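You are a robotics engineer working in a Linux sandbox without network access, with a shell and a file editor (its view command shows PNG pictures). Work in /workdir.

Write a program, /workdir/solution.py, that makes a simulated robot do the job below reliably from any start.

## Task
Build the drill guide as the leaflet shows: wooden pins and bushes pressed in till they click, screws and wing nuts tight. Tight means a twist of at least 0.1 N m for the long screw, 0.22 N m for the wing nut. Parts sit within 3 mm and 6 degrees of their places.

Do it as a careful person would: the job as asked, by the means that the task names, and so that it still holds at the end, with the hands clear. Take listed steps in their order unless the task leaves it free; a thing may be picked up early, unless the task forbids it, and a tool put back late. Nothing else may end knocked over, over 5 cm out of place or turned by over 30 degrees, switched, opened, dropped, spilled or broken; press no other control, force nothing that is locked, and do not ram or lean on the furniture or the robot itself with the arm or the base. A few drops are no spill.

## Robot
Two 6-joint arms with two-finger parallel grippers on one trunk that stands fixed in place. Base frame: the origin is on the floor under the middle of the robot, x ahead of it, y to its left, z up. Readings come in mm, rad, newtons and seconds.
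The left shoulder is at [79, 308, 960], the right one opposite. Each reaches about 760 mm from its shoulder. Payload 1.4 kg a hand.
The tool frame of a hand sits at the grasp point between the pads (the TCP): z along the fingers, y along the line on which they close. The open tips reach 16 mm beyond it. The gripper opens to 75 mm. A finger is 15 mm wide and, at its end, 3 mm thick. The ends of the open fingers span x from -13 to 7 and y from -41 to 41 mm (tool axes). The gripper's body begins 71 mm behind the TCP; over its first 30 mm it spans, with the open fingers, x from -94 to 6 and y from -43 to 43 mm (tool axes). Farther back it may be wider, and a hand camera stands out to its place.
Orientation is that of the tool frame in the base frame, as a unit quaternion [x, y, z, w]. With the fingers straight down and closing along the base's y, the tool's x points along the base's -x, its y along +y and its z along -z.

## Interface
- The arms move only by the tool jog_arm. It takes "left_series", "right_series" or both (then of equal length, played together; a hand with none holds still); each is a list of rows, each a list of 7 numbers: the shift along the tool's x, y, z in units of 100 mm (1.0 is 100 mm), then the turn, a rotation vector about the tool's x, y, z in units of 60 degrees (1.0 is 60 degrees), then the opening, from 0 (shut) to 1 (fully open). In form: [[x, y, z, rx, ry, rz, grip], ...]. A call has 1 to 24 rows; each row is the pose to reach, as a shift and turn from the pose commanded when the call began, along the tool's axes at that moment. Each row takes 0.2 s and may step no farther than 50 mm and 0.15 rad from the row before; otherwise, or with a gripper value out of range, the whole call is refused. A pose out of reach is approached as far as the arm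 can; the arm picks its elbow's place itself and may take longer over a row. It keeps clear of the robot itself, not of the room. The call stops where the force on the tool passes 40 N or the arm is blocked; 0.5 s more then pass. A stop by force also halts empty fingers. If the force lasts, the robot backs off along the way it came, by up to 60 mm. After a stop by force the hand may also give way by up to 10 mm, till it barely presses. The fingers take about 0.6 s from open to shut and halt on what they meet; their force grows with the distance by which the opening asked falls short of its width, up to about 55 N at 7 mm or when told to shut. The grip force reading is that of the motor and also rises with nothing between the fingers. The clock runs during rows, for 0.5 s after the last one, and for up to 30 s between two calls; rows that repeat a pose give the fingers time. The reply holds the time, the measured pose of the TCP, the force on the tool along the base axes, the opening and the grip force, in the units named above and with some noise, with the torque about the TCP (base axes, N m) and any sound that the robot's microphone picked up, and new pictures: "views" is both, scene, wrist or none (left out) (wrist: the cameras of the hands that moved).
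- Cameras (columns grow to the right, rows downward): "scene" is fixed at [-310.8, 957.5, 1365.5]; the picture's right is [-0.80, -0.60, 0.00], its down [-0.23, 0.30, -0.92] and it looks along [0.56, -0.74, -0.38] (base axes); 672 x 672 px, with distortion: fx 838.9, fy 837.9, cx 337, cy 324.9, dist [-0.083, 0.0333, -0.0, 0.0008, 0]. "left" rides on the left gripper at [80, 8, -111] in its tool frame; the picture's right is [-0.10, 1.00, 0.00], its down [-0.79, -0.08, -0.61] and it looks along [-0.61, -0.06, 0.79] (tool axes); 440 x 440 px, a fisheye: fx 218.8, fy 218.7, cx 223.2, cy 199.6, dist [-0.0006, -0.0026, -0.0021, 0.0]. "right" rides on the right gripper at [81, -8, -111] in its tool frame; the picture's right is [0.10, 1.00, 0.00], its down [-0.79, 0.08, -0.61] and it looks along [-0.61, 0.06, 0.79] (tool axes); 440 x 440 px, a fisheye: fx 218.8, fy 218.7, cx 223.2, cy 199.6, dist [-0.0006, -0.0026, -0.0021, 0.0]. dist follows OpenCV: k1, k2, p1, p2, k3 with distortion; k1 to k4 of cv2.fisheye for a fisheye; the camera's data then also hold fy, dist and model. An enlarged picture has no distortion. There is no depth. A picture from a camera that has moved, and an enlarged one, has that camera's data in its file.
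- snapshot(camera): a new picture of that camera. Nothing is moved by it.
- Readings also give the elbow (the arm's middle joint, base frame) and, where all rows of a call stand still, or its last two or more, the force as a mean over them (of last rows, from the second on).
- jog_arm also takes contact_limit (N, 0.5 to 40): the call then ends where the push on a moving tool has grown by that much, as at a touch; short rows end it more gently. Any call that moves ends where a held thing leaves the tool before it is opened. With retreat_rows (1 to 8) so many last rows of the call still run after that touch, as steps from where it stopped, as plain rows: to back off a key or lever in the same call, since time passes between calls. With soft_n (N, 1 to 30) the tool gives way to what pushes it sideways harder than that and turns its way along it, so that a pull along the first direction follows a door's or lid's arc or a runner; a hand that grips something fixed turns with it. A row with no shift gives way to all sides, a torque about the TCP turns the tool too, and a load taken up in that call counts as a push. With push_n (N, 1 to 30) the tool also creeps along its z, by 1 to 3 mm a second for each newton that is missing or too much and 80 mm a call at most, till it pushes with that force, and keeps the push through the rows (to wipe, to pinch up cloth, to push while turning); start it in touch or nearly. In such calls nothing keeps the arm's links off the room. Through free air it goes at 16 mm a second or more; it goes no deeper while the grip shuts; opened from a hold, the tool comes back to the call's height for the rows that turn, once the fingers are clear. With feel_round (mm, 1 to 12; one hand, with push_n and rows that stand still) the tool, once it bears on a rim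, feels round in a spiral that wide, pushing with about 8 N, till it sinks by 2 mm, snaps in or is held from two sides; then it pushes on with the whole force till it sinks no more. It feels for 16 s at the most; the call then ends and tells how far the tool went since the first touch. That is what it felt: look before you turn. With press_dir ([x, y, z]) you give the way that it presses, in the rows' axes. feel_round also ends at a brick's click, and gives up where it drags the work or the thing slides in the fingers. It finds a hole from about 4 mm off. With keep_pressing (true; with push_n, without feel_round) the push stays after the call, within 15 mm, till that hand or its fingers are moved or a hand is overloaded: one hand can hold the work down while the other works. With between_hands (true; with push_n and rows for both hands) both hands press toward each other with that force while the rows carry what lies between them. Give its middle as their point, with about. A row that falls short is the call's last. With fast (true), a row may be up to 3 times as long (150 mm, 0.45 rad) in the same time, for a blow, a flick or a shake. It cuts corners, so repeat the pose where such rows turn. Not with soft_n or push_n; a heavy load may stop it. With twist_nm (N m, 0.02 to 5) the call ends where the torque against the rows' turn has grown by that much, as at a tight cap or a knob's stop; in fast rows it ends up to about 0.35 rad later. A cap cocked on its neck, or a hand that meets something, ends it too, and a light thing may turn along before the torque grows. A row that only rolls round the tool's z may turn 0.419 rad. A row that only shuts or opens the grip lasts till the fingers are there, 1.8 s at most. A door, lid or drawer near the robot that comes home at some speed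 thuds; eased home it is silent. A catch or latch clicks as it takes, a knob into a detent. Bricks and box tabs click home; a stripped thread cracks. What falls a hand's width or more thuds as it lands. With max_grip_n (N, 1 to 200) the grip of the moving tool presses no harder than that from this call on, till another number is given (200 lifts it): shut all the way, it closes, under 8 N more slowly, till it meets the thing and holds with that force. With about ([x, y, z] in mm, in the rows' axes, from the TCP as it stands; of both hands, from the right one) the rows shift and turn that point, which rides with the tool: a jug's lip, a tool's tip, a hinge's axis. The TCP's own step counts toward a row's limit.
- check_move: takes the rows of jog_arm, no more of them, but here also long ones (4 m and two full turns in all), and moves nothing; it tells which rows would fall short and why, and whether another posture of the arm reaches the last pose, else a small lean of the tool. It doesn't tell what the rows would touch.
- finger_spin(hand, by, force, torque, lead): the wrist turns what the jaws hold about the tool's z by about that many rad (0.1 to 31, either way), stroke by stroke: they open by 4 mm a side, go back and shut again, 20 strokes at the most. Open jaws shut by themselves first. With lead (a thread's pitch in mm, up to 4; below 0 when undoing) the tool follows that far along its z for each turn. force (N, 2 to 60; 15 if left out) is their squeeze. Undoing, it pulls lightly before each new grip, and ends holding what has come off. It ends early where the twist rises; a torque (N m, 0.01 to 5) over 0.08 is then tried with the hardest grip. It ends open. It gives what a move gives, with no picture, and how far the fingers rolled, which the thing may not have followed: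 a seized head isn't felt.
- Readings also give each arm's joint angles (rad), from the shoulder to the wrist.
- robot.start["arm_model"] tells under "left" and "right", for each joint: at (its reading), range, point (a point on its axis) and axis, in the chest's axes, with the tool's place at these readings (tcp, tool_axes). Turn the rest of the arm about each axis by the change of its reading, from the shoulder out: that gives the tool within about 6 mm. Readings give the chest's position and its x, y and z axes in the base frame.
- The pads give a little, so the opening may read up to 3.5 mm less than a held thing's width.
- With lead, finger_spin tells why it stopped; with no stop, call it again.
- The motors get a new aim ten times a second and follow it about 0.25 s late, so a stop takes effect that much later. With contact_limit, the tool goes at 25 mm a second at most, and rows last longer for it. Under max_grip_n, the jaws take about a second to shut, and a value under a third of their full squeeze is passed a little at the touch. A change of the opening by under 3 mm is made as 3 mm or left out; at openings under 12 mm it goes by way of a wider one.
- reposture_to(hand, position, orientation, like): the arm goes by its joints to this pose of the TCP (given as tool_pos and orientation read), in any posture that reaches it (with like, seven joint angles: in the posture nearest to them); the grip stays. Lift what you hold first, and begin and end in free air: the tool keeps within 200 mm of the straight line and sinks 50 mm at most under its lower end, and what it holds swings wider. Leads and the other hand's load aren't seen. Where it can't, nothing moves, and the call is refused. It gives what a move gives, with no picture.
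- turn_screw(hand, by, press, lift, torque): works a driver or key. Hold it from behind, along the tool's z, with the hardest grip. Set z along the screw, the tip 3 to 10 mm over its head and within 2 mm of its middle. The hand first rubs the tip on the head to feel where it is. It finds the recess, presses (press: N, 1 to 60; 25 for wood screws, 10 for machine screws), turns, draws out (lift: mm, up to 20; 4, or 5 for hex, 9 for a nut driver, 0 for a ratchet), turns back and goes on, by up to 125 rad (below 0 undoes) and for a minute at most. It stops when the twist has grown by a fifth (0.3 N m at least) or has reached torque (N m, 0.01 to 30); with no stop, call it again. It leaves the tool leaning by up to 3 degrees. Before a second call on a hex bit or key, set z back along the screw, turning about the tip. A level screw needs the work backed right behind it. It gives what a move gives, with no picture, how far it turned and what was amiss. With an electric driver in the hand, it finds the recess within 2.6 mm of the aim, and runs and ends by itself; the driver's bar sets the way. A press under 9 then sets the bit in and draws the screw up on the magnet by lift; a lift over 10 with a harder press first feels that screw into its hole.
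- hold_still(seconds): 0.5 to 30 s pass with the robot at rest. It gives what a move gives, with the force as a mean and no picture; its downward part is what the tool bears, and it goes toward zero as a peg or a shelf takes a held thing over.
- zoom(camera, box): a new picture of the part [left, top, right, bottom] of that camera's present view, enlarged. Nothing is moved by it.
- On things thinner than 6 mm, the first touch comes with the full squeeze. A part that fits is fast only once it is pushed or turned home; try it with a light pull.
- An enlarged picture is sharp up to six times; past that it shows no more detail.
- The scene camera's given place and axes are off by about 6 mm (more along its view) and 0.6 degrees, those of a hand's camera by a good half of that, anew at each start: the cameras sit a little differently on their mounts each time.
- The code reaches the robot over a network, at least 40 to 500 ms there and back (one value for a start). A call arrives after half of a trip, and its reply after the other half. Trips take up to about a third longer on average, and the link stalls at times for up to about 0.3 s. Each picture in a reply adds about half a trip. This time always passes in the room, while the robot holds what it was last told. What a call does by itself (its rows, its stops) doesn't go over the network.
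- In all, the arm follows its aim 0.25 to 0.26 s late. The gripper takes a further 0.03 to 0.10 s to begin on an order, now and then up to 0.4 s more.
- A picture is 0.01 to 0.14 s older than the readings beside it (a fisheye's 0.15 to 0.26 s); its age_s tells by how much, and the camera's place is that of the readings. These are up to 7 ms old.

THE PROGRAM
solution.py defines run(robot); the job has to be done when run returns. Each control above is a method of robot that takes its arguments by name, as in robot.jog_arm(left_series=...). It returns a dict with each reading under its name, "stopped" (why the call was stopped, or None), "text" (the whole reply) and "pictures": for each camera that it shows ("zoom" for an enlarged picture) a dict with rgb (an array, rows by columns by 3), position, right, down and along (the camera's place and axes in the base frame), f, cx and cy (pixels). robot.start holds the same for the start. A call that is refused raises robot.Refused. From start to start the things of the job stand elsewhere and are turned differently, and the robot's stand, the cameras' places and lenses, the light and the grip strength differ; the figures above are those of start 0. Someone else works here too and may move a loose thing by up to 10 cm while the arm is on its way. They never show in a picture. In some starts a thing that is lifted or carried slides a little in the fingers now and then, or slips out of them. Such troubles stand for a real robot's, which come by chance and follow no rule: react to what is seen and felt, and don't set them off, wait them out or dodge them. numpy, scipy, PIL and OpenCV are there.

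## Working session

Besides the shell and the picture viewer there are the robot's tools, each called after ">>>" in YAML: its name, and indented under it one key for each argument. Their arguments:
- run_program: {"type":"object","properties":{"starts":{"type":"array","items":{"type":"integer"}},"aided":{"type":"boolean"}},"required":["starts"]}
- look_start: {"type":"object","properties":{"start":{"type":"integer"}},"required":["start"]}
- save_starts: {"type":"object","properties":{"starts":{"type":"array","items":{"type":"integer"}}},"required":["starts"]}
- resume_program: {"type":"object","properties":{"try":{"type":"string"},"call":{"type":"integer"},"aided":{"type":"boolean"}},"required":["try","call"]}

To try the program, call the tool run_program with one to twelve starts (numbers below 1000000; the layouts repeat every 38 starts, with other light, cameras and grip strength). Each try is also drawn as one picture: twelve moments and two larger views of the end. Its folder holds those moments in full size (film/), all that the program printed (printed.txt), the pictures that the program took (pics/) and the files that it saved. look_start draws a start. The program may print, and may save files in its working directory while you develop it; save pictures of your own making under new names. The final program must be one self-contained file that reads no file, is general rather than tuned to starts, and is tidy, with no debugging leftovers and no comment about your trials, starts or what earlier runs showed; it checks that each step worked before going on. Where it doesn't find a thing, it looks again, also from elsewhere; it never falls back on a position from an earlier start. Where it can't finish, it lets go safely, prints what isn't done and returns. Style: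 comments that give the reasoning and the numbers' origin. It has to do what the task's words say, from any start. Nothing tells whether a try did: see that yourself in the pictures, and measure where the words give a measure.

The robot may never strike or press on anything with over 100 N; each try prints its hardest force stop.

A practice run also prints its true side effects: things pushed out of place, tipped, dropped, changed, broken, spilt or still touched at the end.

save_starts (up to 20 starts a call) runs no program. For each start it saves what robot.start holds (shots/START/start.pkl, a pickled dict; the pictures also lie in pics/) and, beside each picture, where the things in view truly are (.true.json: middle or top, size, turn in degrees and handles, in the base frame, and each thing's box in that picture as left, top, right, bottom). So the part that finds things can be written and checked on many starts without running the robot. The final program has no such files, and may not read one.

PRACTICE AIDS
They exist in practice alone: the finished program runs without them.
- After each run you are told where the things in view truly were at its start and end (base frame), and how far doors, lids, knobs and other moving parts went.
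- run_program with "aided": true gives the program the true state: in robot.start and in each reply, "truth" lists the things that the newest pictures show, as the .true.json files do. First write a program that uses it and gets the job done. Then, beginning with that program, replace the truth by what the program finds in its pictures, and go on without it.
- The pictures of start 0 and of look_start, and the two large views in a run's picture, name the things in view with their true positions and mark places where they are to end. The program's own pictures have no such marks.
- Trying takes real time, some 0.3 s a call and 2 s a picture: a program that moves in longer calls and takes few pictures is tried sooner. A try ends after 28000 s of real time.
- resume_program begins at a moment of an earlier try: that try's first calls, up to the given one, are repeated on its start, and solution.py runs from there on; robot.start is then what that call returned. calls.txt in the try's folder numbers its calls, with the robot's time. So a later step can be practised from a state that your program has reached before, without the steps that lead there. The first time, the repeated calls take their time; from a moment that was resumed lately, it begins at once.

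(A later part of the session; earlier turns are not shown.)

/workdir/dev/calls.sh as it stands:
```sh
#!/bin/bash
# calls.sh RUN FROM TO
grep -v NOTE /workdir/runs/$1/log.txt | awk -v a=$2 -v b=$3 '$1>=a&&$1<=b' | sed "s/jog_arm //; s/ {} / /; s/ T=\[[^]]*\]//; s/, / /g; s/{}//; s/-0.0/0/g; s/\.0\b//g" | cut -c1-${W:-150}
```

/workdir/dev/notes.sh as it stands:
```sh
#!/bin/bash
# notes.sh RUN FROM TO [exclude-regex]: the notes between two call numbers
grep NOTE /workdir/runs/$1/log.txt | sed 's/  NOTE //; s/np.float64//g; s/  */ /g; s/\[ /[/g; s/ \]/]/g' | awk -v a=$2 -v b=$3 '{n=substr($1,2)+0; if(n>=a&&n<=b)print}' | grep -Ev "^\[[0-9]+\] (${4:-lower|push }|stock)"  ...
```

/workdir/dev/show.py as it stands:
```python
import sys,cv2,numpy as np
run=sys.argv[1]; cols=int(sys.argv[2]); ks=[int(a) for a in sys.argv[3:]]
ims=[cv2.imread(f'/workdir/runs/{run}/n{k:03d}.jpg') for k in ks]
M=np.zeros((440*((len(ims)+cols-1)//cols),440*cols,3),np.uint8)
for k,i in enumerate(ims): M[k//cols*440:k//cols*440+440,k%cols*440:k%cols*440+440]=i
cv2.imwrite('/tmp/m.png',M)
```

```bash
cd /workdir; dev/notes.sh 072_start5 225 430 'lower|push |in hand|plan' | cut -c1-140; dev/calls.sh 072_start5 236 256
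```

```text
[229] grip 29.40 30 [-0.2 -0.5 -0.2] [-0.4 0.1 0.3]
[242] look fence 0.93 [0.1 0.4 1.2] 0.24 #18
[243] HEARD thud
[244] look board 0.64 [0.6 2. 0.1] 0.00 #19
[250] pulled [-49.5 -7.2 0.] [1.2 7.7 -1.9] 6.90 [1.1, 4.1, -1.1]
[254] look board 0.73 [-0.4 -0.2 0.4] 0.00 #20
[259] look board 0.66 [-1. 1.8 -0.8] 0.00 #21
[265] pulled [-95.8 -20. -0.] [0.8 1.4 -3.8] 6.90 [2.3, 2.1, -3.5]
[269] look board 0.67 [0.3 1.3 -0.] 0.00 #22
[273] look board 0.71 [-1. -1.1 0.6] 0.00 #23
[279] pulled [-50.9 -1.4 0.] [3.7 7.1 0.8] 6.90 [3.4, 3.5, 2.4]
[284] look board 0.72 [-0.3 1. 0.8] 0.00 #24
[288] look board 0.85 [-0.8 0.9 -0.3] 0.00 #25
[293] pulled [-5.7 -10.4 -0.] [2.4 5.8 -0.2] 6.90 [2.6, 5.2, -2.6]
[297] look board 0.84 [1. 0.8 0.1] 0.00 #26
[300] look board 0.72 [-1.5 -0.3 0.4] 0.00 #27
[306] pulled [-5.4 -8.9 -0.] [2.7 6.2 -0.8] 7.10 [2.3, 3.6, -0.6]
[311] look board 0.72 [0.3 1.6 1.] 0.00 #28
[313] look pin 0.55 [0.4 0.6 0.] 0.00 #29
[320] grip 8.60 10 [-0.2 0.2 1.8] [0. -0.1 0.]
[324] work pin 0.75 [0.9 -0.1 0.] -0.22 #31
[330] felt -0.49 2.50
[332] work pin 0.97 [2.1 2.1 0.] 0.04 #33
[338] hop [1.9 -0.2 -0.6] -0.25
[340] work pin 0.93 [-0.9 -0.7 0.] -0.04 #35
[345] hop [0.8 -1.5 -0.7] 0.03
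[347] work pin 0.96 [-0.3 -0.9 0.] -0.16 #37
[353] hop [-0. 0.4 -4.9] 4.26
[359] pushed [-1.3 1.3 -11.8] 8.11 #38
[363] work pin 0.67 [0.5 0.1 0.] -0.04 #39
[363] high pin 0.86 [0.1 -0. 4.5] #40
[365] work pin 0.81 [-0.8 0.9 0.] -0.11 #41
[365] high pin 0.89 [-0. -0.5 4.2] #42
[375] HEARD snap
[376] pressed #43
[379] work pin 0.64 [0.3 -1. 0.] -0.03 #44
[379] high pin 0.90 [0.3 -0.6 0.8] #45
[379] DONE 0 pin t=652 cpu=83
[381] look pin 0.50 [0.4 -0.9 0.] 0.00 #46
[388] grip 8.60 10 [0.7 0.3 0.7] [-0.4 -0.5 0.7]
[393] work pin 0.80 [-1.4 0.7 0.] -0.08 #48
[400] felt -0.30 3.10
[402] work pin 0.96 [1.8 1.1 0.] 0.14 #50
[410] hop [0.1 -0.4 -4.3] 3.77
[415] HEARD snap
[416] pushed [-4.5 -0.4 -17.6] 14.02 #51
[420] work pin 0.94 [-0.4 -3.3 0.] -0.27 #52
[420] high pin 0.93 [0.1 0.2 0.4] #53
[420] DONE 1 pin t=703 cpu=84
[425] look fence 0.36 [8.1 4.2 -0.] 0.24 #54
[427] look fence 0.37 [2. 9.7 -0.] 0.24 #55
[429] look fence 0.38 [0.2 9.5 0.] 0.24 #56
236 l n=2 [0.7 -0.5 2.9 0.1 0 0 0] -> t=440 p=[328.3 -36 767.6] F=[0.5 0.7 1.8] w=29.4/57.5 {"left joints allow a turn about the tool's z of": [1.396 
237 l n=2 [3.8 -2.4 2.8 0.5 0.6 -0.1 0] -> t=441 p=[328.6 -36.1 767.3] F=[-2.1 2.6 2.3] w=29.4/57 {"left joints allow a turn about the tool's z of": [
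238 l n=2 [2.2 -1.4 1.6 0.3 0.4 -0.1 0] -> t=442 p=[328.3 -36.1 767.3] F=[0.7 -0.6 2.5] w=29.4/57.3 {"left joints allow a turn about the tool's z of":
239 l n=3 [-3.7 3.3 -7.4 -0.7 -0.4 0.1 0] -> t=443.1 p=[328.4 -36.1 767.9] F=[2.1 -2.6 -0.1] w=29.4/57.3 {"left joints allow a turn about the tool's z
240 l n=3 [0 0 0 0 0 0 40] -> t=444.5 p=[328.3 -35.9 767.7] F=[2.1 -1.7 -0.6] w=39.5/0.1 {"left joints allow a turn about the tool's z of": [1.396 -2.
241 l n=7 [-4.7 0.5 -18.2 -0.1 -0.1 -0.1 40] -> t=446.5 p=[327.1 -33.7 782] F=[0.5 0.1 -0.3] w=39.5/0.1 {"left joints allow a turn about the tool's z 
242 snapshot l
243 l n=24 [160.5 224.9 -76.9 -12.3 1.4 -43.4 22] -> t=452.2 p=[554.1 137.1 824.1] F=[-1.5 0 0.4] w=21.4/0.1 {"left joints allow a turn about the tool
244 snapshot l
245 l n=9 [9.1 0.8 28.6 0 0 0 22] -> t=454.8 p=[553.8 138.2 795.5] F=[0.8 -0.3 1.3] w=21.4/0 {"left joints allow a turn about the tool's z of": [1.571
246 l n=3 [1.7 1.3 3.2 -0.2 0.1 0 22] -> t=455.9 p=[554.1 139.4 791.5] F=[1.2 -0.9 0.9] w=21.4/0.1 {"left joints allow a turn about the tool's z of": 
247 l n=3 [0 0 0 0 0 0 0] -> t=457.3 p=[554.3 140.3 790.5] F=[-2.6 0.3 2.1] w=7.1/58.2 {"left joints allow a turn about the tool's z of": [1.571 -2.61
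248 l n=11 [24.4 -42.7 -12.9 0.3 -0.1 0 0] -> t=460.1 p=[516.2 140.7 790.8] F=[8.1 1.2 -0.5] w=6.9/57.7 {"left joints allow a turn about the tool's z 
249 l n=3 [0.2 -8.1 -0.4 1.6 0.2 0 0] -> t=461.3 p=[511.8 140 790.7] F=[4.7 0.9 -0.2] w=7.1/58 {"left joints allow a turn about the tool's z of": [1.5
250 l n=3 [0.1 -8 -0.2 1.6 0.1 0 0] -> t=462.5 p=[506.4 138.2 790.9] F=[1.1 4.1 -1.1] w=6.9/58.5 {"left joints allow a turn about the tool's z of": [1
251 l n=3 [5 22.5 0.5 -3.6 0.2 -1.3 0] -> t=463.7 p=[506.9 140.2 790.5] F=[1.9 -0.2 -0.4] w=6.9/58.1 {"left joints allow a turn about the tool's z of"
252 l n=3 [0 0 0 0 0 0 26] -> t=465.1 p=[506.9 140 790.5] F=[1.7 -0.4 0] w=26/0.2 {"left joints allow a turn about the tool's z of": [1.571 -2.443]}
253 l n=7 [-3.9 2.1 -18.4 -0.2 0.1 -0.1 26] -> t=467.1 p=[505.2 141.2 803.5] F=[-0.7 0.5 -0.4] w=26/0.1 {"left joints allow a turn about the tool's z 
254 snapshot l
255 l n=24 [273.4 20.6 -248.9 -5.6 15.4 -43 26] -> t=472.7 p=[283.2 378.3 980.6] F=[6.2 0.2 2.3] w=26/0.1 {"left joints allow a turn about the tool's 
256 l n=2 [0 0 0 0 0 0 26] -> t=473.7 p=[282.6 377.9 981] F=[2.1 -0.6 0.4] w=26/0.1 {"left joints allow a turn about the tool's z of": [1.745 -2.443]}
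```

```bash
cd /workdir; dev/notes.sh 072_start17 88 420 'lower|push |in hand|plan' | cut -c1-130 | head -110
```

```text
[89] look board 0.85 [1.5 -1.7 -0.1] 0.00 #0
[95] pulled [-18.4 -0.6 0.] [2.1 -1.2 -3.4] 7.20 [1.8, -0.3, -0.8]
[99] look board 0.86 [-0.8 -0.3 0.4] 0.00 #1
[104] look board 0.71 [-1.8 -0.6 0.1] 0.00 #2
[109] pulled [-18.8 0.3 -0.] [2.3 0.7 -3.5] 7.20 [1.3, 0.3, -3.2]
[113] look board 0.75 [0.9 0.8 0.7] 0.00 #3
[116] look pin 0.51 [0.5 0.2 0.] 0.00 #4
[123] grip 8.60 10 [-0. -0.1 0.8] [0.1 0.2 0.2]
[128] work pin 0.84 [-1.5 0.4 0.] -0.55 #6
[134] felt 0.18 3.10
[136] work pin 0.96 [1.9 2. 0.] -0.31 #8
[142] hop [0.5 -0.1 -1.3] 0.55
[144] work pin 0.93 [-0.8 -0.1 0.] -0.36 #10
[151] hop [0.4 -0.3 -6.] 5.12
[155] HEARD snap
[156] pushed [-3.6 -0.1 -18.1] 14.44 #11
[160] work pin 0.83 [0. -1.8 0.] -0.46 #12
[160] high pin 0.82 [0.1 -0.2 -0.] #13
[160] DONE 0 pin t=349 cpu=80
[163] look pin 0.55 [0.3 1.1 0.] 0.00 #14
[173] grip 8.60 10 [-0.9 0.3 -0.4] [0.6 -0.1 0.8]
[190] look pin 0.93 [-0.5 -0.6 -0.] 0.00 #16
[196] grip 9.00 10 [0.6 0.6 -0.6] [-0.5 -0.2 -0.4]
[200] work pin 0.93 [1. -1.2 0.] -0.53 #18
[207] felt 1.41 2.30
[209] work pin 0.96 [-0.8 1.8 0.] -0.36 #20
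[218] hop [0.7 0.9 -0.8] -0.31
[220] work pin 0.97 [-0.2 -0.3 0.] -0.36 #22
[227] hop [0.4 -0.5 -3.8] 3.08
[233] pushed [-1.9 -1.5 -15.4] 11.33 #23
[237] work pin 0.65 [1.2 2.7 0.] -0.94 #24
[237] high pin 0.93 [0.3 -0. 2.9] #25
[239] work pin 0.52 [-1.1 -2.1 0.] -0.46 #26
[239] high pin 0.20 [0.3 -0.7 2.] #27
[254] pressed #28
[257] work pin 0.55 [0. -0.9 0.] -0.47 #29
[257] high pin 0.21 [-0.1 0. 0.7] #30
[257] TROUBLE the pin is not home
[259] work pin 0.57 [0. -0. 0.] -0.49 #31
[259] high pin 0.93 [0.6 -0.7 3.7] #32
[261] work pin 0.84 [0.1 0.1 0.] -0.50 #33
[261] high pin 0.93 [0.7 -0.6 3.5] #34
[277] pressed #35
[280] work pin 0.74 [-0.3 1.4 0.] -0.40 #36
[280] high pin 0.94 [0.9 -1.2 2.5] #37
[280] TROUBLE the pin is not home
[282] work pin 0.82 [0.2 0.8 0.] -0.34 #38
[282] high pin 0.93 [0.8 -1.4 2.6] #39
[284] work pin 0.82 [-0. -0.2 0.] -0.35 #40
[284] high pin 0.92 [0.7 -1.5 2.3] #41
[295] HEARD snap
[296] pressed #42
[299] work pin 0.63 [-3.3 -1.4 0.] 0.20 #43
[299] high pin 0.85 [0.7 -1.3 2.1] #44
[299] DONE 1 pin t=578 cpu=86
[302] look fence 0.85 [-1. 0.7 0.4] 0.00 #45
[310] grip 29.50 30 [0.4 0.6 0.6] [-0.4 0.1 0.]
[313] work fence 0.68 [4.9 -1.9 0.] -0.57 #47
[331] hop [-0.2 -0.5 -33.5] 33.20
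[332] pushed [-0.2 -0.5 -33.5] 33.20 #48
[335] work fence 0.66 [-0. -0.8 0.] -0.43 #49
[335] high fence 0.62 [0.1 0.2 -0.2] #50
[335] DONE 2 fence t=636 cpu=87
[338] look plate 0.15 [12.1 3. 0.1] 0.00 #51
[338] TROUBLE the plate is not where it was seen
[353] look plate 0.31 [0.5 -1.4 0.] 0.00 #52
[355] look plate 0.21 [-0.3 -7.1 -0.] 0.00 #53
```

```bash
cd /workdir; python dev/show.py 072_start17 3 26 27 28 35 37 44 51 52 53; dev/calls.sh 072_start17 239 256; dev/calls.sh 072_start17 263 277
```

```text
239 zoom r
240 r n=3 [0 0 0 0 0 0 0] -> t=501.6 p=[542.7 -108.9 827.8] F=[5 1.3 0.1] w=0/43.1 {"right joints allow a turn about the tool's z of": [1.92 -2.094]}
241 r n=4 [3.9 -1.7 8.3 0 0 0 0] -> t=503.3 p=[541.1 -111 819.8] F=[3.1 1.3 -0.2] w=0/43 {"right joints allow a turn about the tool's z of": [1.92 -2.
242 r n=2 [0.3 0.2 3 0 -0.1 0 0] -> t=504.6 p=[541.1 -110.1 817.1] F=[4.7 2.2 0.6] w=0/42.6 {"right joints allow a turn about the tool's z of": [1.92 
243 r n=2 [0.5 -0.4 3 0.1 -0.1 0 0] -> t=505.9 p=[541.6 -110.7 817.1] F=[4.8 1.7 1.5] w=0/43.1 {"right joints allow a turn about the tool's z of": [1.
244 r n=2 [0.7 0.1 2.9 0 0 0 0] -> t=507.2 p=[541.6 -110.4 816.9] F=[5.6 2 2.2] w=0/43.1 {"right joints allow a turn about the tool's z of": [1.92 -2.
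245 r n=2 [0.7 -0.1 2.9 0 0 0 0] -> t=508.4 p=[542.9 -110.4 816.7] F=[6.5 2.4 3.8] w=0/43.1 {"right joints allow a turn about the tool's z of": [1.92 
246 r n=2 [16.5 -1.1 14 0.3 3.2 -0.1 0] -> t=509.7 p=[542.3 -110.3 816.1] F=[5.2 2.4 6.5] w=0/43.1 {"right joints allow a turn about the tool's z of":
247 r n=2 [16.4 -1.1 14 0.3 3.2 -0.1 0] -> t=511 p=[541.7 -110.3 815.1] F=[4.2 1.3 11.5] w=0/43.2 {"right joints allow a turn about the tool's z of": 
248 r n=2 [16 -1 14 0.3 3.2 -0.1 0] -> t=512.3 p=[540.3 -111.1 813.2] F=[1.9 1.5 15.5] w=0/43.1 {"right joints allow a turn about the tool's z of": [1
249 r n=2 [15.3 -1 14 0.3 3.1 -0.1 0] -> t=513.6 p=[539.2 -110.7 812.3] F=[1.4 1.3 19.3] w=0/42.8 {"right joints allow a turn about the tool's z of": 
250 r n=2 [15 -1 13.9 0.3 3.1 -0.1 0] -> t=514.8 p=[538.3 -111.2 810.9] F=[-1.1 -0.3 22.3] w=0/42.9 {"right joints allow a turn about the tool's z of"
251 r n=2 [14.5 -0.9 13.9 0.3 3.1 -0.1 0] -> t=516.1 p=[536.2 -111.3 808.3] F=[-2 -0.2 26] w=0/43.5 {"right joints allow a turn about the tool's z of"
252 r n=2 [13.8 -0.9 13.9 0.3 3 -0.1 0] -> t=517.4 p=[534.1 -112.1 802.7] F=[3.6 2 29.2] w=0/43.1 {"right joints allow a turn about the tool's z of": 
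253 r n=2 [16.2 -1 16.8 0.3 3.6 -0.1 0] -> t=518.6 p=[533.3 -112.8 801.3] F=[-0.6 0 34.9] w=0/43 {"right joints allow a turn about the tool's z of": [
254 zoom r
255 r n=8 [-86.5 4 -161.7 -2.1 -25.1 0.5 0] -> t=521.7 p=[539.7 -111.5 828.4] F=[-3.6 -1.7 -1.4] w=0/43.2 {"right joints allow a turn about the tool's
256 r n=3 [0 0 0 0 0 0 24] -> t=523.4 p=[541.3 -111.1 831.4] F=[-3.9 -1.3 0.4] w=24.1/0 {"right joints allow a turn about the tool's z of": [1.92 -2.0
263 r n=4 [2.2 0.1 8.9 0 0 0 0] -> t=531.9 p=[543.9 -110.8 826.7] F=[1 0.7 1] w=0/43.1 {"right joints allow a turn about the tool's z of": [2.269 -1.9
264 r n=3 [2.3 0.5 4.3 -0.1 0.2 0 0] -> t=533.4 p=[542.6 -111.3 820.2] F=[-1.7 -0.4 -0.3] w=0/43.5 {"right joints allow a turn about the tool's z of":
265 r n=2 [0.7 0.2 2.9 0 0 0 0] -> t=534.7 p=[542.6 -110.8 817.7] F=[1.1 0.8 0.5] w=0/42.9 {"right joints allow a turn about the tool's z of": [2.269 
266 r n=2 [0.8 0 2.9 0 0 0 0] -> t=536 p=[542.8 -110.7 816.7] F=[4.5 1.5 2.4] w=0/42.9 {"right joints allow a turn about the tool's z of": [2.269 -1.9
267 r n=2 [4 0.5 3.6 -0.1 0.8 0 0] -> t=537.2 p=[542.6 -110.6 816.5] F=[1.3 0.9 3.8] w=0/42.8 {"right joints allow a turn about the tool's z of": [2.2
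268 r n=2 [16.2 2 14.1 -0.5 3.2 0.2 0] -> t=538.5 p=[541.8 -110.4 815.5] F=[0.4 0.8 7.5] w=0/42.7 {"right joints allow a turn about the tool's z of": 
269 r n=2 [15.8 2 14 -0.5 3.1 0.2 0] -> t=539.8 p=[541.5 -109.8 814.5] F=[6.7 2.5 11.6] w=0/42.8 {"right joints allow a turn about the tool's z of": [
270 r n=2 [15.4 1.9 14 -0.5 3.1 0.2 0] -> t=541.1 p=[541.3 -111.6 813.7] F=[4.5 2.2 15.1] w=0/43 {"right joints allow a turn about the tool's z of": [
271 r n=2 [15 1.8 14 -0.5 3.1 0.2 0] -> t=542.4 p=[540.4 -110.7 812.4] F=[2.2 1.7 18.8] w=0/43.1 {"right joints allow a turn about the tool's z of": [
272 r n=2 [14.5 1.8 14 -0.5 3.1 0.2 0] -> t=543.6 p=[539 -112.4 809.9] F=[-1 -0.2 21.7] w=0/43.5 {"right joints allow a turn about the tool's z of": [
273 r n=2 [14 1.7 14 -0.5 3 0.1 0] -> t=544.9 p=[538.1 -112.4 808.4] F=[2.8 0.8 28.2] w=0/43.2 {"right joints allow a turn about the tool's z of": [2.
274 r n=2 [13.5 1.6 13.9 -0.5 3 0.1 0] -> t=546.2 p=[535.1 -113.6 802.6] F=[-5 -1.3 30] w=0/43.1 {"right joints allow a turn about the tool's z of": [
275 r n=2 [35.9 4.3 36.5 -1.3 7.8 0.4 0] -> t=547.7 p=[538.5 -112.3 812.8] F=[-10.7 -3.8 0.9] w=0/0.1 {'stopped': 'stopped in row 2 (right hand): the 
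276 reposture_to r n=0  {'hand': 'right' 'position': [538.5 -112.3 812.8] 'orientation': [-0.273 0.952 0.04 0.132] 'like': [0.372 1.009 0 0.979 0.885 
277 zoom r
```

View /tmp/m.png

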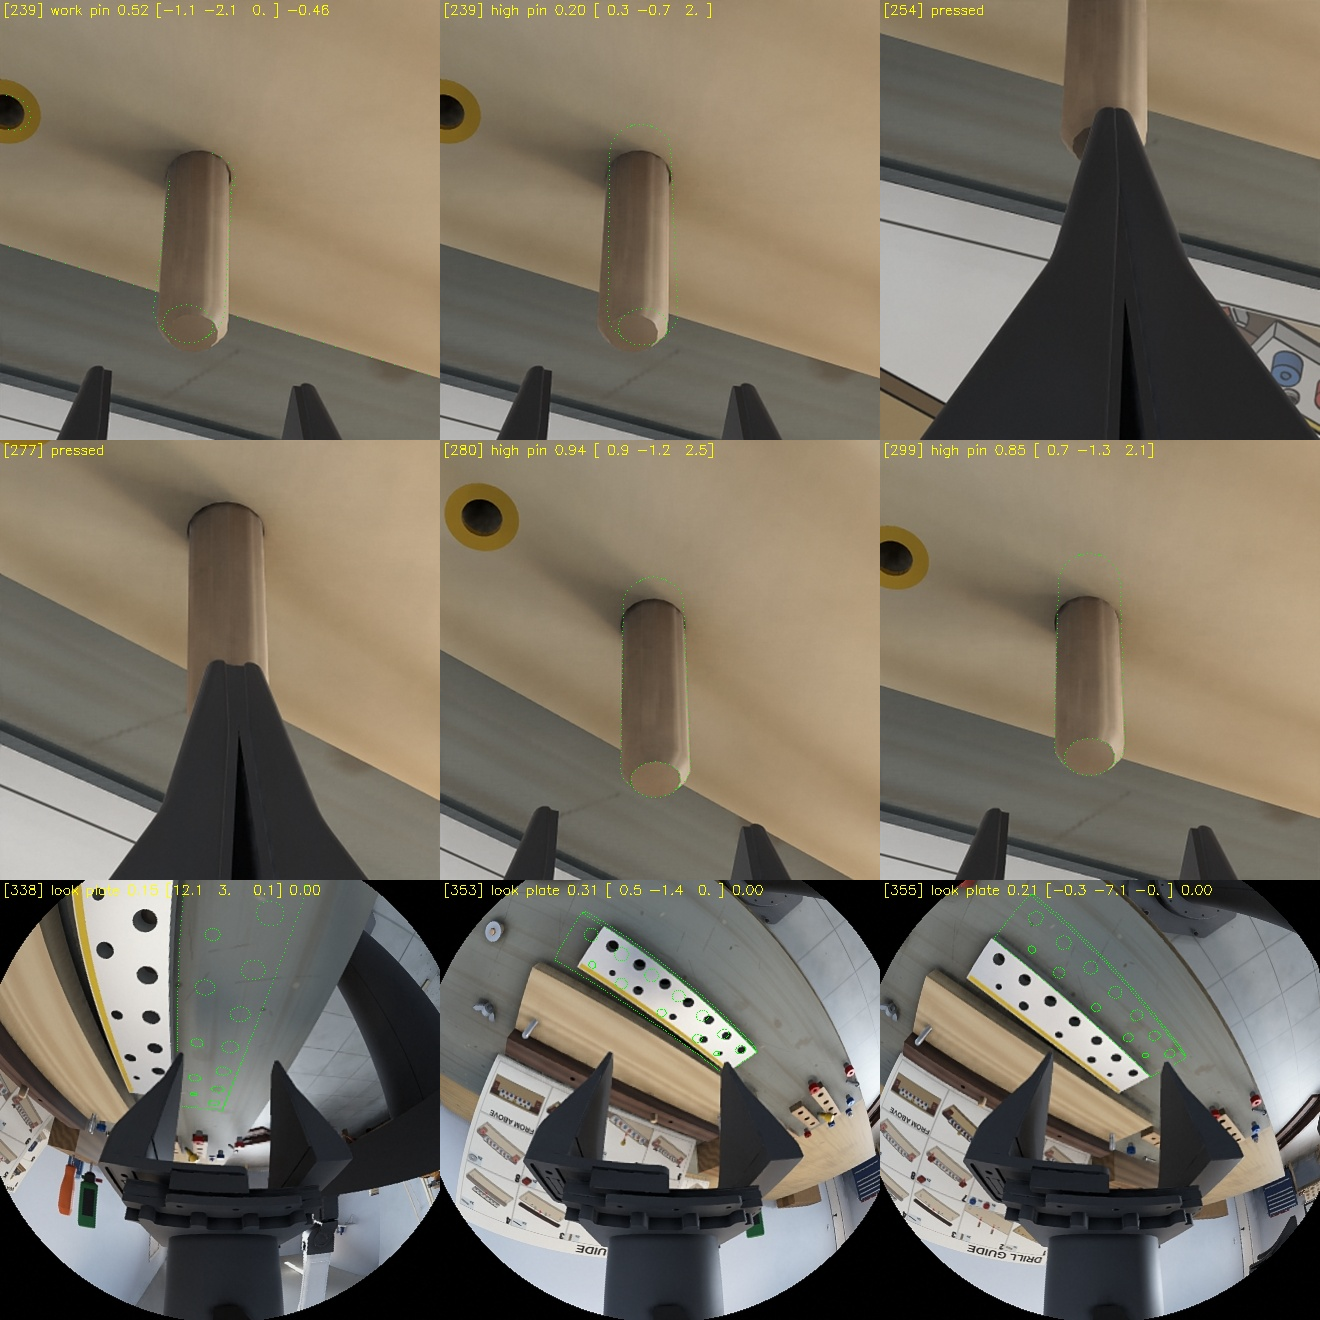

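```bash
cd /workdir; cat src/55_survey.py src/60_parts.py
```

```text
# ======================================================================================
# The survey: where the arms stand, and how their readings are off
# ======================================================================================

# Hand poses (x, y, z, yaw, lean) that between them see all the mat from some 200 mm, and
# that spread each joint over the angles at which it will work.
VIEWPOINTS = {
    "left": [(410, 330, 850, 15, 0), (500, 340, 850, -10, 22), (440, 228, 830, 90, -28), (440, 190, 870, 75, 25),
             (505, 200, 845, 0, 18), (400, 228, 825, 0, 48), (400, 170, 850, -10, -5), (470, 200, 825, -60, 45),
             (440, 200, 880, -95, -25), (510, 70, 850, -20, 20), (400, 20, 850, -25, 5), (430, -30, 825, -110, -25),
             (450, 40, 870, -80, 30), (470, -20, 870, -35, 22), (560, -40, 825, -40, 35)],
    "right": [(400, -470, 850, -15, 0), (520, -460, 850, 0, 20), (480, -420, 825, -10, 45), (515, -340, 850, 10, 15),
              (400, -330, 850, 15, 0), (400, -250, 825, 0, 48), (440, -170, 880, -70, 30), (440, -150, 830, -90, -28),
              (400, -200, 880, 80, -15), (560, -200, 825, 20, 35), (530, -160, 870, 5, 30), (410, -90, 860, 30, 5),
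              (450, -20, 870, 25, 20), (400, 60, 870, 55, 10), (440, 200, 830, 70, 35)],
}


def adjust(arms, sightings, poses):
    """Fits the arms' errors, and the flat poses of the loose things, to all sightings at once.

    A sighting is (view, name, points, pixels, normals, weights): points of the thing `name`
    (one in `poses`, the "bench" or the "hand") were seen at these pixels, measured along the
    normals. The spread of the errors is the prior. Returns the median miss in pixels.
    """
    size = len(ERROR_SPREAD)
    first = {key: i * size for i, key in enumerate(arms)}
    first.update({name: len(arms) * size + 3 * i for i, name in enumerate(poses)})
    prior = np.diag(np.r_[np.ones(len(arms) * size), np.full(3 * len(poses), 1e-6)])
    for i in range(2 * len(arms) - 2):  # both arms stand on one trunk: their feet shift alike, within 8 mm
        prior[np.ix_([i, size + i], [i, size + i])] += (ERROR_SPREAD[i] / 8) ** 2 * np.array([[1, -1], [-1, 1]])
    nudges = [flat_pose(*step[:2], 0, step[2] / 100) for step in 0.001 * np.eye(3)]
    for _ in range(8):
        errors = np.concatenate([arm.errors / ERROR_SPREAD for arm in arms] + [np.zeros(3 * len(poses))])
        normal_matrix, gradient, misses, cameras = prior.copy(), prior @ errors, [], {}
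        for view, name, points, pixels, normals, weights in sightings:
            if view not in cameras:
                varied = view.arm.errors + 0.001 * np.eye(size + 1, size, -1) * ERROR_SPREAD
                cameras[view] = [inverse((np.eye(4) if name == "hand" else view.arm.flange(view.q, view.torques, e))
                                         @ view.arm.mount @ view.arm.seat(e)) for e in varied]
            T = poses.get(name, np.eye(4))
            variants = [back @ T for back in cameras[view]] + [cameras[view][0] @ T @ nudge for nudge in nudges]
            miss, *others = (((project(view.lens, place(V, points)) - pixels) * normals).sum(1) for V in variants)
            slope = np.zeros((len(miss), len(prior)))
            slope[:, first[view.arm]:first[view.arm] + size] = (others[:size] - miss).T / 0.001
            if name in poses:
                slope[:, first[name]:first[name] + 3] = (others[size:] - miss).T / 0.001
            trust = weights / np.sqrt(1 + (miss / 0.5) ** 2)  # a far miss is likely a mismatch
            normal_matrix += slope.T * trust @ slope
            gradient += slope.T * trust @ miss
            misses.append(miss)
        change = -np.linalg.solve(normal_matrix, gradient)
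        for arm in arms:
            arm.errors = arm.errors + change[first[arm]:first[arm] + size] * ERROR_SPREAD
        for name in poses:
            x, y, yaw = change[first[name]:first[name] + 3]
            poses[name] = poses[name] @ flat_pose(x, y, 0, yaw / 100)
    return np.median(abs(np.concatenate(misses)))


def hole_sighting(view, name, holes, pixels):
    """Hole centres as a sighting: each is measured across and down the picture."""
    return (view, name, np.repeat(holes, 2, 0), np.repeat(pixels, 2, 0),
            np.tile(np.eye(2), (len(holes), 1)), np.full(2 * len(holes), 4.0))


def find_bench(cell):
    """Looks for the racks from above all tall things; that tells roughly where the arms stand."""
    arm = cell.left
    for x, y in ((400, 230), (440, 300), (350, 130), (440, 130), (350, 350)):
        arm.follow(arm.line(pose((x, y, 965), hand_axes(0, 3)), 40), wait=3)
        view = arm.snapshot()
        found = find_pattern(view, dark_spots(view), RACK_HOLES, RACK_HOLES[0, 2], 7, yaw_limit=0.5)
        if found:
            adjust([arm], [hole_sighting(view, "bench", *found[1:])], {})
            cell.right.errors[:2] = arm.errors[:2]
            return
    raise Trouble("the racks are nowhere to be seen")


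def commonest(poses):
    """The pose that most of the others agree with."""
    return max(poses, key=lambda A: sum(gap(A, B)[0] < 25 and gap(A, B)[1] < 0.2 for B in poses))


def find_slab(views, kind):
    """The rough pose of the board (pale wood) or the fence (dark wood), from a plan of its colour."""
    solid = SOLIDS[kind]
    red, green, blue = cv2.GaussianBlur(mosaic(views, MAT + 20)[0], (0, 0), 1.5).transpose(2, 0, 1)
    if kind == "board":
        likely = (red - blue > 0.12) & (red - green < 0.3) & (green > 0.1)
    else:
        likely = (red - green > 0.12) & (red - green < 0.65) & (green < 0.05)
    likely = cv2.resize((likely & (PLAN_Y < 330)).astype(np.float32), None, fx=0.5, fy=0.5, interpolation=cv2.INTER_AREA)
    x, y = np.mgrid[-200:201:2, -200:201:2]
    best = []
    for yaw in np.radians(np.arange(-45, 45, 1.5)):
        beyond = np.maximum(abs(x * np.cos(yaw) + y * np.sin(yaw)) - solid.high[0],
                            abs(y * np.cos(yaw) - x * np.sin(yaw)) - solid.high[1])
        template = np.where(beyond < 0, 1, np.where(beyond < 14, -0.8, 0)).astype(np.float32)
        score = cv2.filter2D(likely, -1, template, borderType=cv2.BORDER_CONSTANT) / (beyond < 0).sum()
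        i, j = np.unravel_index(score.argmax(), score.shape)
        best.append((score[i, j], PLAN_X[2 * i], PLAN_Y[2 * j], MAT, yaw))
    return flat_pose(*max(best)[1:]) if max(best)[0] > 0.3 else None


def settle_slab(kind, T, views):
    """A slab's pose from a rough one."""
    guesses = [T @ flat_pose(0, 0, 0, yaw) for yaw in np.radians(np.arange(-5, 5.1, 1))]
    T = search(SOLIDS[kind], guesses, views, grid(16, 2), most=200)[0]
    return fit(SOLIDS[kind], T, views, freedom((5 * X, 5 * Y), (0.03 * Z,)), 3)[0]


def edge_sightings(view, poses, rough):
    """Matches the edges of all big things. rough: first shift the whole scene onto the picture."""
    solids = {"bench": (BENCH, np.eye(4)), **{name: (SOLIDS[name], T) for name, T in poses.items()}}
    offset = np.eye(4)
    if rough:
        scene = Solid.joined(solids.values())
        scene.middle = view.eye + 180 * view.pose[:3, 2]
        offset = search(scene, [offset], [view], grid(24, 2, *view.pose[:3, :2].T), most=400)[0]
        offset = fit(scene, offset, [view], freedom(4 * np.eye(3), 0.02 * np.eye(3)), 4)[0]
    sightings = []
    for name, (solid, T) in solids.items():
        cover = [(other, offset @ there) for other, there in solids.values() if other is not solid]
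        points, normals = visible_edges(solid, offset @ T, view, cover, 400)
        near = view.scale(place(T, points)) > 0.6
        points, normals = points[near], normals[near]
        if len(points) >= 8:
            pixels = view.pixels(place(offset @ T, points))
            way, worth = nearest_edges(view, pixels, normals, 1.5)
            sightings.append((view, name, points, pixels + way[:, None] * normals, normals, 0.7 * worth ** 2))
    return sightings


def finger_sightings(arm):
    """The fingertips at two openings: the known way between them tells how far off they are."""
    sightings, offset = [], np.eye(4)
    for opening in (14, 45, 75):
        # Their rounded corners make the tips look shorter than they are.
        tips = Solid([piece - (0.7, 0, 2.5) for piece in finger_pieces(arm.grip(opening))[::3]], spacing=0.6)
        tips.samples = tips.samples[tips.samples[:, 2] > -6]
        view = arm.close_up(place(arm.pose(), tips.samples[:, :3]), 8)
        T = search(tips, [view.tool @ offset], [view], grid(2 if sightings else 10, 0.7, *view.pose[:3, :2].T), None)[0]
        T, support = fit(tips, T, [view], freedom(4 * np.eye(3)), 2, None)
        if support < 0.4:
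            raise Trouble(f"the {arm.name} camera does not show its fingertips")
        offset = inverse(view.tool) @ T
        points, normals = visible_edges(tips, T, view, None)
        pixels = view.pixels(place(T, points))
        way, worth = nearest_edges(view, pixels, normals, 1.5)
        sightings.append((view, "hand", points, pixels + way[:, None] * normals, normals, worth ** 2))
    return sightings


def tour(cell, arms=None):
    """Pictures from all over the mat."""
    views = []
    for arm in arms or cell.arms:
        arm.opening = 75
        for viewpoint in VIEWPOINTS[arm.name]:
            T = cell.viewpoint(arm, *viewpoint)
            if T is not None:
                cell.travel(arm, T)
                views.append(arm.snapshot())
    return views


def survey(cell):
    """Takes pictures all over the mat, and of the fingertips against the pale board."""
    find_bench(cell)
    views, fingers = [], []
    for arm in cell.arms:
        views += tour(cell, [arm])
        cell.travel(arm, cell.viewpoint(arm, 500, 60 * arm.side - 112, 850, -25 * arm.side, 15))
        fingers += finger_sightings(arm)
    return views, fingers


def calibrate(cell, views, fingers):
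    """Calibrates both arms: first on the patterns of holes, then on all edges of the big things.

    Returns the poses of board, fence and plate.
    """
    sightings, plates = [], []
    for view in views:
        spots = dark_spots(view)
        racks = find_pattern(view, spots, RACK_HOLES, RACK_HOLES[0, 2], 7, yaw_limit=0.3)
        plate = find_pattern(view, spots, PLATE_HOLES, MAT + 12, 9)
        if racks and np.linalg.norm(place(racks[0], RACK_HOLES[5, :3]) - RACK_HOLES[5, :3]) < 60:
            sightings.append(hole_sighting(view, "bench", *racks[1:]))
        if plate:
            sightings.append(hole_sighting(view, "plate", *plate[1:]))
            plates.append(plate[0])
    poses = {"plate": commonest(plates)} if plates else {}
    adjust(cell.arms, sightings + fingers, poses)
    for view in views:
        view.update()
    for kind in ("board", "fence"):
        T = find_slab(views, kind)
        if T is not None:
            poses[kind] = settle_slab(kind, T, views)
    for rough in (True, True, False, False):
        sightings = [sighting for view in views for sighting in edge_sightings(view, poses, rough)]
        miss = adjust(cell.arms, sightings + fingers, poses)
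        for view in views:
            view.update()
    note("calibrated", miss, cell.left.errors[:3], cell.right.errors[:3])
    return poses


# ======================================================================================
# Finding the loose parts
# ======================================================================================

# The tilts (degrees from upright) at which each kind can rest: on an end, on its side,
# on head and tip, or leaning on something.
TILTS = {
    "blue bush": (0, 25, 48, 72, 90, 180), "red bush": (0, 25, 48, 72, 90, 180),
    "index pin": (0, 30, 55, 75, 90, 180), "screw": (86, 70, 100), "pin": (90, 0),
    "wing nut": (90, 0, 60, 115), "stop block": (0,), "washer": (0,), "fence": (0,), "plate": (0,),
}
PAINTED = {"blue bush", "red bush", "index pin", "stop block"}
ROUND = {"blue bush", "red bush", "index pin", "screw", "pin", "washer"}


def floor_at(cell, points, *without):
    """The height of what lies under each point: table, mat, or a slab lying on the mat."""
    on_mat = (points[:, 0] > MAT_X[0]) & (points[:, 1] > MAT_Y[0]) & (points[:, 1] < MAT_Y[1])
    height = np.where(on_mat, MAT, TABLE)
    for thing in cell.things:
        if thing.kind in ("board", "fence", "plate") and thing not in without:
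            corners = thing.solid.parts[0]
            local = place(inverse(thing.pose), points)
            top = thing.pose[2, 3] + corners[:, 2].max()
            above = (abs(local[:, :2]) < corners[:, :2].max(0)).all(1) & (points[:, 2] > top - 6)
            height = np.where(above, np.maximum(height, top), height)
    return height


def let_down(cell, kind, T, *without):
    """A part's pose moved straight up or down till it touches what it lies on."""
    for x, y, z in WASHER_PLACES:
        if kind == "washer" and np.hypot(T[0, 3] - x, T[1, 3] - y) < 14:
            return shifted(T, Z * (z - T[2, 3]))
    floor = floor_at(cell, place(T, SOLIDS[kind].middle[None]), *without)[0]
    return shifted(T, Z * (floor - place(T, SOLIDS[kind].corners)[:, 2].min()))


def resting(cell, kind, middle, tilt, yaw, *without, roll=0):
    """A part rolled about its z axis, tilted about its y axis, turned (degrees), and let down at a place."""
    axes = Rotation.from_euler("ZYZ", (yaw, tilt, roll), degrees=True).as_matrix()
    return let_down(cell, kind, pose(middle, axes) @ pose(-SOLIDS[kind].middle), *without)


def rest_poses(cell, kind, middle, *without):
    """All the ways in which a part may rest about a place."""
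    step = {"screw": 5, "stop block": 6}.get(kind, 15)
    poses = []
    for tilt in TILTS[kind]:
        level = tilt % 180 == 0
        yaws = [0] if level and kind in ROUND else range(0, 180 if level else 360, step)
        rolls = (0, -18, 18) if (kind, tilt) == ("wing nut", 90) else (0,)  # it rolls till a wing touches
        poses += [resting(cell, kind, middle, tilt, yaw, *without, roll=roll) for yaw in yaws for roll in rolls]
    return poses


def tilt_of(T):
    return np.degrees(np.arccos(np.clip(T[2, 2], -1, 1)))


def resting_freedom(kind, T, rays):
    """How a resting part's pose is uncertain. Along the rays it may move to make up for its size."""
    turns = [] if kind in ROUND else [0.15 * Z]
    if 10 < tilt_of(T) < 170:
        tipping = unit(np.cross(Z, T[:3, 2]))
        turns = [0.15 * Z, 0.1 * tipping] if kind in ROUND else [0.15 * Z, 0.01 * tipping, 0.03 * T[:3, 2]]
    return freedom((4 * X, 4 * Y, *rays), turns)


def neighbours(cell, thing, middle, reach=70):
    """What may hide a part at this place, for `cover`."""
    near = [other for other in cell.things if other is not thing
            and np.linalg.norm(other.middle - middle) < other.solid.radius + reach]
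    return [(other.solid, other.pose) for other in near] + [(RACK_SHAPES, np.eye(4))]


def painted(kind, logs, glare=0.0):
    """Where colours (logarithms of red, green and blue) are those of a kind's paint or wood."""
    red, green, blue = np.moveaxis(logs, -1, 0)
    return {"blue bush": np.minimum(blue - red - 0.45, blue - green - 0.15),
            "index pin": np.minimum(green - blue - 0.65, 0.4 - red + green),
            "pin": np.minimum(red - blue - 0.25, green)}.get(kind, red - green - 0.55) > -glare


def sureness(kind, T, support, views, cover):
    """0 to 1: the support of a pose, less where little of the part shows or its colour is missing."""
    solid, shares, colours = SOLIDS[kind], [], []
    for view in views:
        edges = solid.edges(place(inverse(T), view.eye))[0]
        shares.append(len(visible_edges(solid, T, view, cover, len(edges) + 1)[0]) / len(edges))
        if kind in PAINTED:
            head = solid.parts[-1]
            points = place(T, np.vstack([head.mean(0) + (head - head.mean(0)) * (s, s, 0.9) for s in (0.55, 0.85)]))
            seen = view.shows(points) & ~screened(place(inverse(T), points), place(inverse(T), view.eye), solid.pieces[:-1])
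            for other, there in cover:
                seen &= ~screened(place(inverse(there), points), place(inverse(there), view.eye), other.pieces)
            columns, rows = np.rint(view.pixels(points[seen])).astype(int).T
            colours += list(painted(kind, np.log(view.rgb[rows, columns] + 8.0), glare=0.25))
    colour = np.sum(colours) / (len(colours) + 1) if kind in PAINTED else 1
    return support * np.sqrt(min(np.mean(shares) / 0.8, 1)) * min(0.15 + colour, 1)


def recognise(cell, kind, middle, views, shifts, thing=None):
    """The rest pose near a place that the pictures bear out best, and how sure that is."""
    solid, cover = SOLIDS[kind], neighbours(cell, thing, middle)
    others = cell.obstacles(thing)

    def refined(T):
        # A part's size in a picture is a poor guide to its range (3 % are 4 mm): what it rests on tells that.
        ray = unit(sum(unit(middle - view.eye) for view in views))
        T, support = fit(solid, T, views, resting_freedom(kind, T, [ray]), 2, cover)
        if 0.5 < tilt_of(T) < 12:  # nothing rests at so slight a tilt
            return refined(let_down(cell, kind, swung(T, place(T, solid.middle), np.cross(T[:3, 2], Z)), thing))
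        farther = (let_down(cell, kind, T, thing) - T)[2, 3] / ray[2]
        rests = shifted(T, ray * farther)
        # The camera's place is good to some 3 mm, so the part may seem that far inside something.
        inside = max(-others.clearance(place(rests, solid.skin)) - 3, 0)
        balanced = kind == "wing nut" and abs(T[2, 1]) < 0.15 and tilt_of(T) > 75  # level wings are rare
        return rests, sureness(kind, T, support, views, cover) - 0.08 * inside - 0.03 * max(abs(farther) - 6, 0) - 0.04 * balanced

    guesses = search(solid, rest_poses(cell, kind, middle, thing), views, shifts, cover, keep=12)
    if thing:
        guesses += search(solid, [let_down(cell, kind, thing.pose, thing)], views, shifts, cover)
    return max(map(refined, guesses), key=lambda result: result[1])


def peaks(values, spacing, least, most):
    """The highest values of a plan, a spacing apart, with their places."""
    values, found = values.copy(), []
    while len(found) < most and values.max() > least:
        i, j = np.unravel_index(values.argmax(), values.shape)
        found.append((values[i, j], np.array([PLAN_X[i], PLAN_Y[j], 0])))
        cv2.circle(values, (int(j), int(i)), spacing, 0, -1)
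    return found


def disc(size):
    return cv2.getStructuringElement(cv2.MORPH_ELLIPSE, (size, size))


def gleams(plan, seen):
    """0 to 1 for bare metal: it is bluer than the mat, and has narrow highlights, as no shadow has."""
    # What runs on for 70 mm along x or y is the mat's edge or grain, so it is taken away.
    odd = [plan - median_filter(plan[::2, ::2], size).repeat(2, 0).repeat(2, 1)[:, :len(PLAN_Y)]
           for size in ((35, 1, 1), (1, 35, 1))]
    hue = np.min([cv2.GaussianBlur(d @ (-0.4, -0.6, 1), (0, 0), 0.8) for d in odd], 0)
    narrow = cv2.morphologyEx(np.float32(np.where(seen, plan[..., 1], 3)), cv2.MORPH_TOPHAT, disc(9))
    highlight = np.min([narrow] + [abs(d[..., 1]) for d in odd], 0)
    seen = seen & (PLAN_X[:, None] > MAT_X[0] + 1) & (PLAN_Y > MAT_Y[0] + 3) & (plan @ (-1, 0, 1) < 0.5)
    return np.float32(np.clip(np.maximum(hue, 0) / 0.07 + highlight / 0.3 - 0.2, 0, 1) * seen)


def likely_places(cell, kind, views, most, slab=None):
    """Where a plan of the mat, or of a slab's top, shows a kind's colour or, for bare metal, a gleam of its shape."""
    level = slab.pieces[0][:, 2].max() if slab else MAT
    known = [piece for thing in cell.things for piece in thing.pieces if piece[:, 2].max() > level + 1]
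    plan, seen = mosaic(views, level + (4 if kind == "screw" else 10), known + FURNITURE)
    if slab:
        seen &= distance_plan(slab.pieces[:1]) < 1
    return [(likeness, point + Z * (level + 10)) for likeness, point in likely_cells(kind, plan * seen[..., None] if slab else plan, seen, most)]


def likely_cells(kind, plan, seen, most):
    if kind in ("wing nut", "washer"):
        return peaks(cv2.GaussianBlur(gleams(plan, seen), (0, 0), 7), 28, 0.15, most)
    if kind == "screw":
        values, streaks = gleams(plan, seen), []
        x, y = np.mgrid[-20:21, -20:21]
        for yaw in np.radians(np.arange(0, 180, 12)):
            along, across = abs(x * np.cos(yaw) + y * np.sin(yaw)), abs(y * np.cos(yaw) - x * np.sin(yaw))
            bar, flanks = (along < 17) & (across < 2.6), (along < 14) & (across > 6) & (across < 12)
            streaks.append(cv2.filter2D(values, -1, np.float32(bar / bar.sum() - 1.5 * flanks / flanks.sum())))
        return peaks(np.max(streaks, 0), 22, 0.12, most)
    colour = painted(kind, plan)
    # Stop blocks and red bushes differ in size: only a block, its hole filled, holds a 31 mm disc.
    wide = cv2.morphologyEx(np.uint8(binary_fill_holes(colour)), cv2.MORPH_OPEN, disc(31))
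    colour = wide if kind == "stop block" else colour & (cv2.dilate(wide, disc(25)) == 0)
    size = 12 if kind == "stop block" else 5
    return peaks(cv2.GaussianBlur(np.float32(colour), (0, 0), size), 3 * size, 0.2, most)


def best_views(views, point, count=3):
    around = point + circle(12, 0, count=6)
    merit = [view.shows(around).mean() ** 2 * view.scale(point) * unit(view.eye - point)[2] for view in views]
    return [views[i] for i in np.argsort(merit)[::-1][:count] if merit[i] > 0.6 * max(merit) > 0]


def find_parts(cell, kind, count, views, on_slabs=False):
    """Up to `count` parts of a kind that the cell does not know of yet, the clearest first."""
    found, places = [], likely_places(cell, kind, views, count + 3)
    for slab in (thing for thing in cell.things if on_slabs and thing.kind in SLABS):
        places += likely_places(cell, kind, views, 2, slab)
    for likeness, middle in places:
        chosen = best_views(views, middle)
        if chosen:
            T, support = recognise(cell, kind, middle, chosen, grid(10, 1.5))
            found.append((likeness * support, T))
    things = []
    for _, T in sorted(found, key=lambda result: -result[0]):
        thing = Thing(kind, T)
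        if all(np.linalg.norm(thing.middle - other.middle) > 14 for other in things + cell.things):
            things.append(thing)
    return things[:count]
```

```bash
cd /workdir; dev/notes.sh 072_start14 1385 1420 'lower|push |in hand|plan' | cut -c1-130; echo; dev/notes.sh 072_start14 1630 1680 'lower|push |in hand|plan' | cut -c1-130; echo; dev/notes.sh 072_start14 1925 2060 'lower|push |plan' | cut -c1-130; grep -n "stopped'" runs/072_start14/log.txt | grep -v twist | cut -c1-60,200-420 | head
```

```text
[1399] look blue bush 0.04 [6. 8.5 -0.7] 50.74 #203
[1399] TROUBLE the blue bush is not where it was seen
[1415] look blue bush 0.83 [2.8 -0.5 -1.] 69.87 #204
[1417] look blue bush 0.96 [-0.9 -0.9 -0.] 69.65 #205

[1631] work red bush 0.84 [-0.4 0.1 0.] -0.63 #241
[1631] high red bush 0.98 [0.1 0.1 -0.7] #242
[1631] DONE 11 red bush t=2671 cpu=152
[1635] look blue bush 0.64 [5. -1.2 -0.7] 180.00 #243
[1637] look blue bush 0.74 [-0.5 2.4 -0.] 180.00 #244
[1646] grip 9.80 12 [0.6 1. 0.5] [-0.7 -0.6 -0.3]
[1649] TROUBLE the blue bush has slipped out of the fingers
[1670] look blue bush 0.52 [-0.5 0.9 0.2] 78.10 #245
[1672] look blue bush 0.69 [2.4 -1.9 -0.1] 73.43 #246
[1674] look blue bush 0.66 [-1.5 2.7 0.1] 65.77 #247
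[1676] look blue bush 0.66 [1.1 -1.7 0.1] 65.08 #248

[1933] felt -2.10 3.80
[1935] in hand washer 0.88 [0. 0. 0.] [-0.3 -1.3 -0.1] #292
[1935] work washer 0.88 [3. -0.7 0.] -0.87 #293
[1944] hop [0.9 0.4 -1.1] 0.26
[1946] in hand washer 0.87 [0. 0. 0.] [-0.1 -0.1 -0.1] #294
[1946] work washer 0.65 [-0.9 -0.5 0.] -0.66 #295
[1954] hop [-0.2 0.1 -7.1] 7.00
[1955] pushed [-0.2 0.1 -7.1] 7.00 #296
[1958] work washer 0.52 [-0.8 1.6 0.] -0.60 #297
[1958] high washer 0.90 [-0.6 -0.9 0.6] #298
[1958] DONE 15 washer t=3172 cpu=209
[1961] look washer 0.82 [-1.1 -0.9 0.] 0.00 #299
[1971] grip 21.80 24 [0.6 -0.6 1.1] [0.1 0.3 0.3]
[1974] in hand washer 0.88 [-0.4 -0.1 1.] [0.1 -0.1 0.3] #300
[1985] look washer 0.32 [-6.9 1.2 0.] 0.33 #301
[1985] TROUBLE the washer is not where it was seen
927:608 jog_arm r n=2 [8.7, 6.7, 13.0, -1.9, 1.4, 0.5, 0.0] force on the tool passed its limit at 40 N (the readings are from after the stop); the commanded pose is now the measured one', "right joints allow a turn about the tool's z of": [3.142, -1.047], 'heard': 'snap', 'stops s
2649:1648 jog_arm l n=24 [314.8, 169.1, 128.1, 11.7, 9.7, 12): the held thing left the tool; the commanded pose is now the measured one', "left joints allow a turn about the tool's z of": [2.269, -1.745], 'stops so far': '1, the hardest at 40 N', 'stopped in row 24 (left hand)': '
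```

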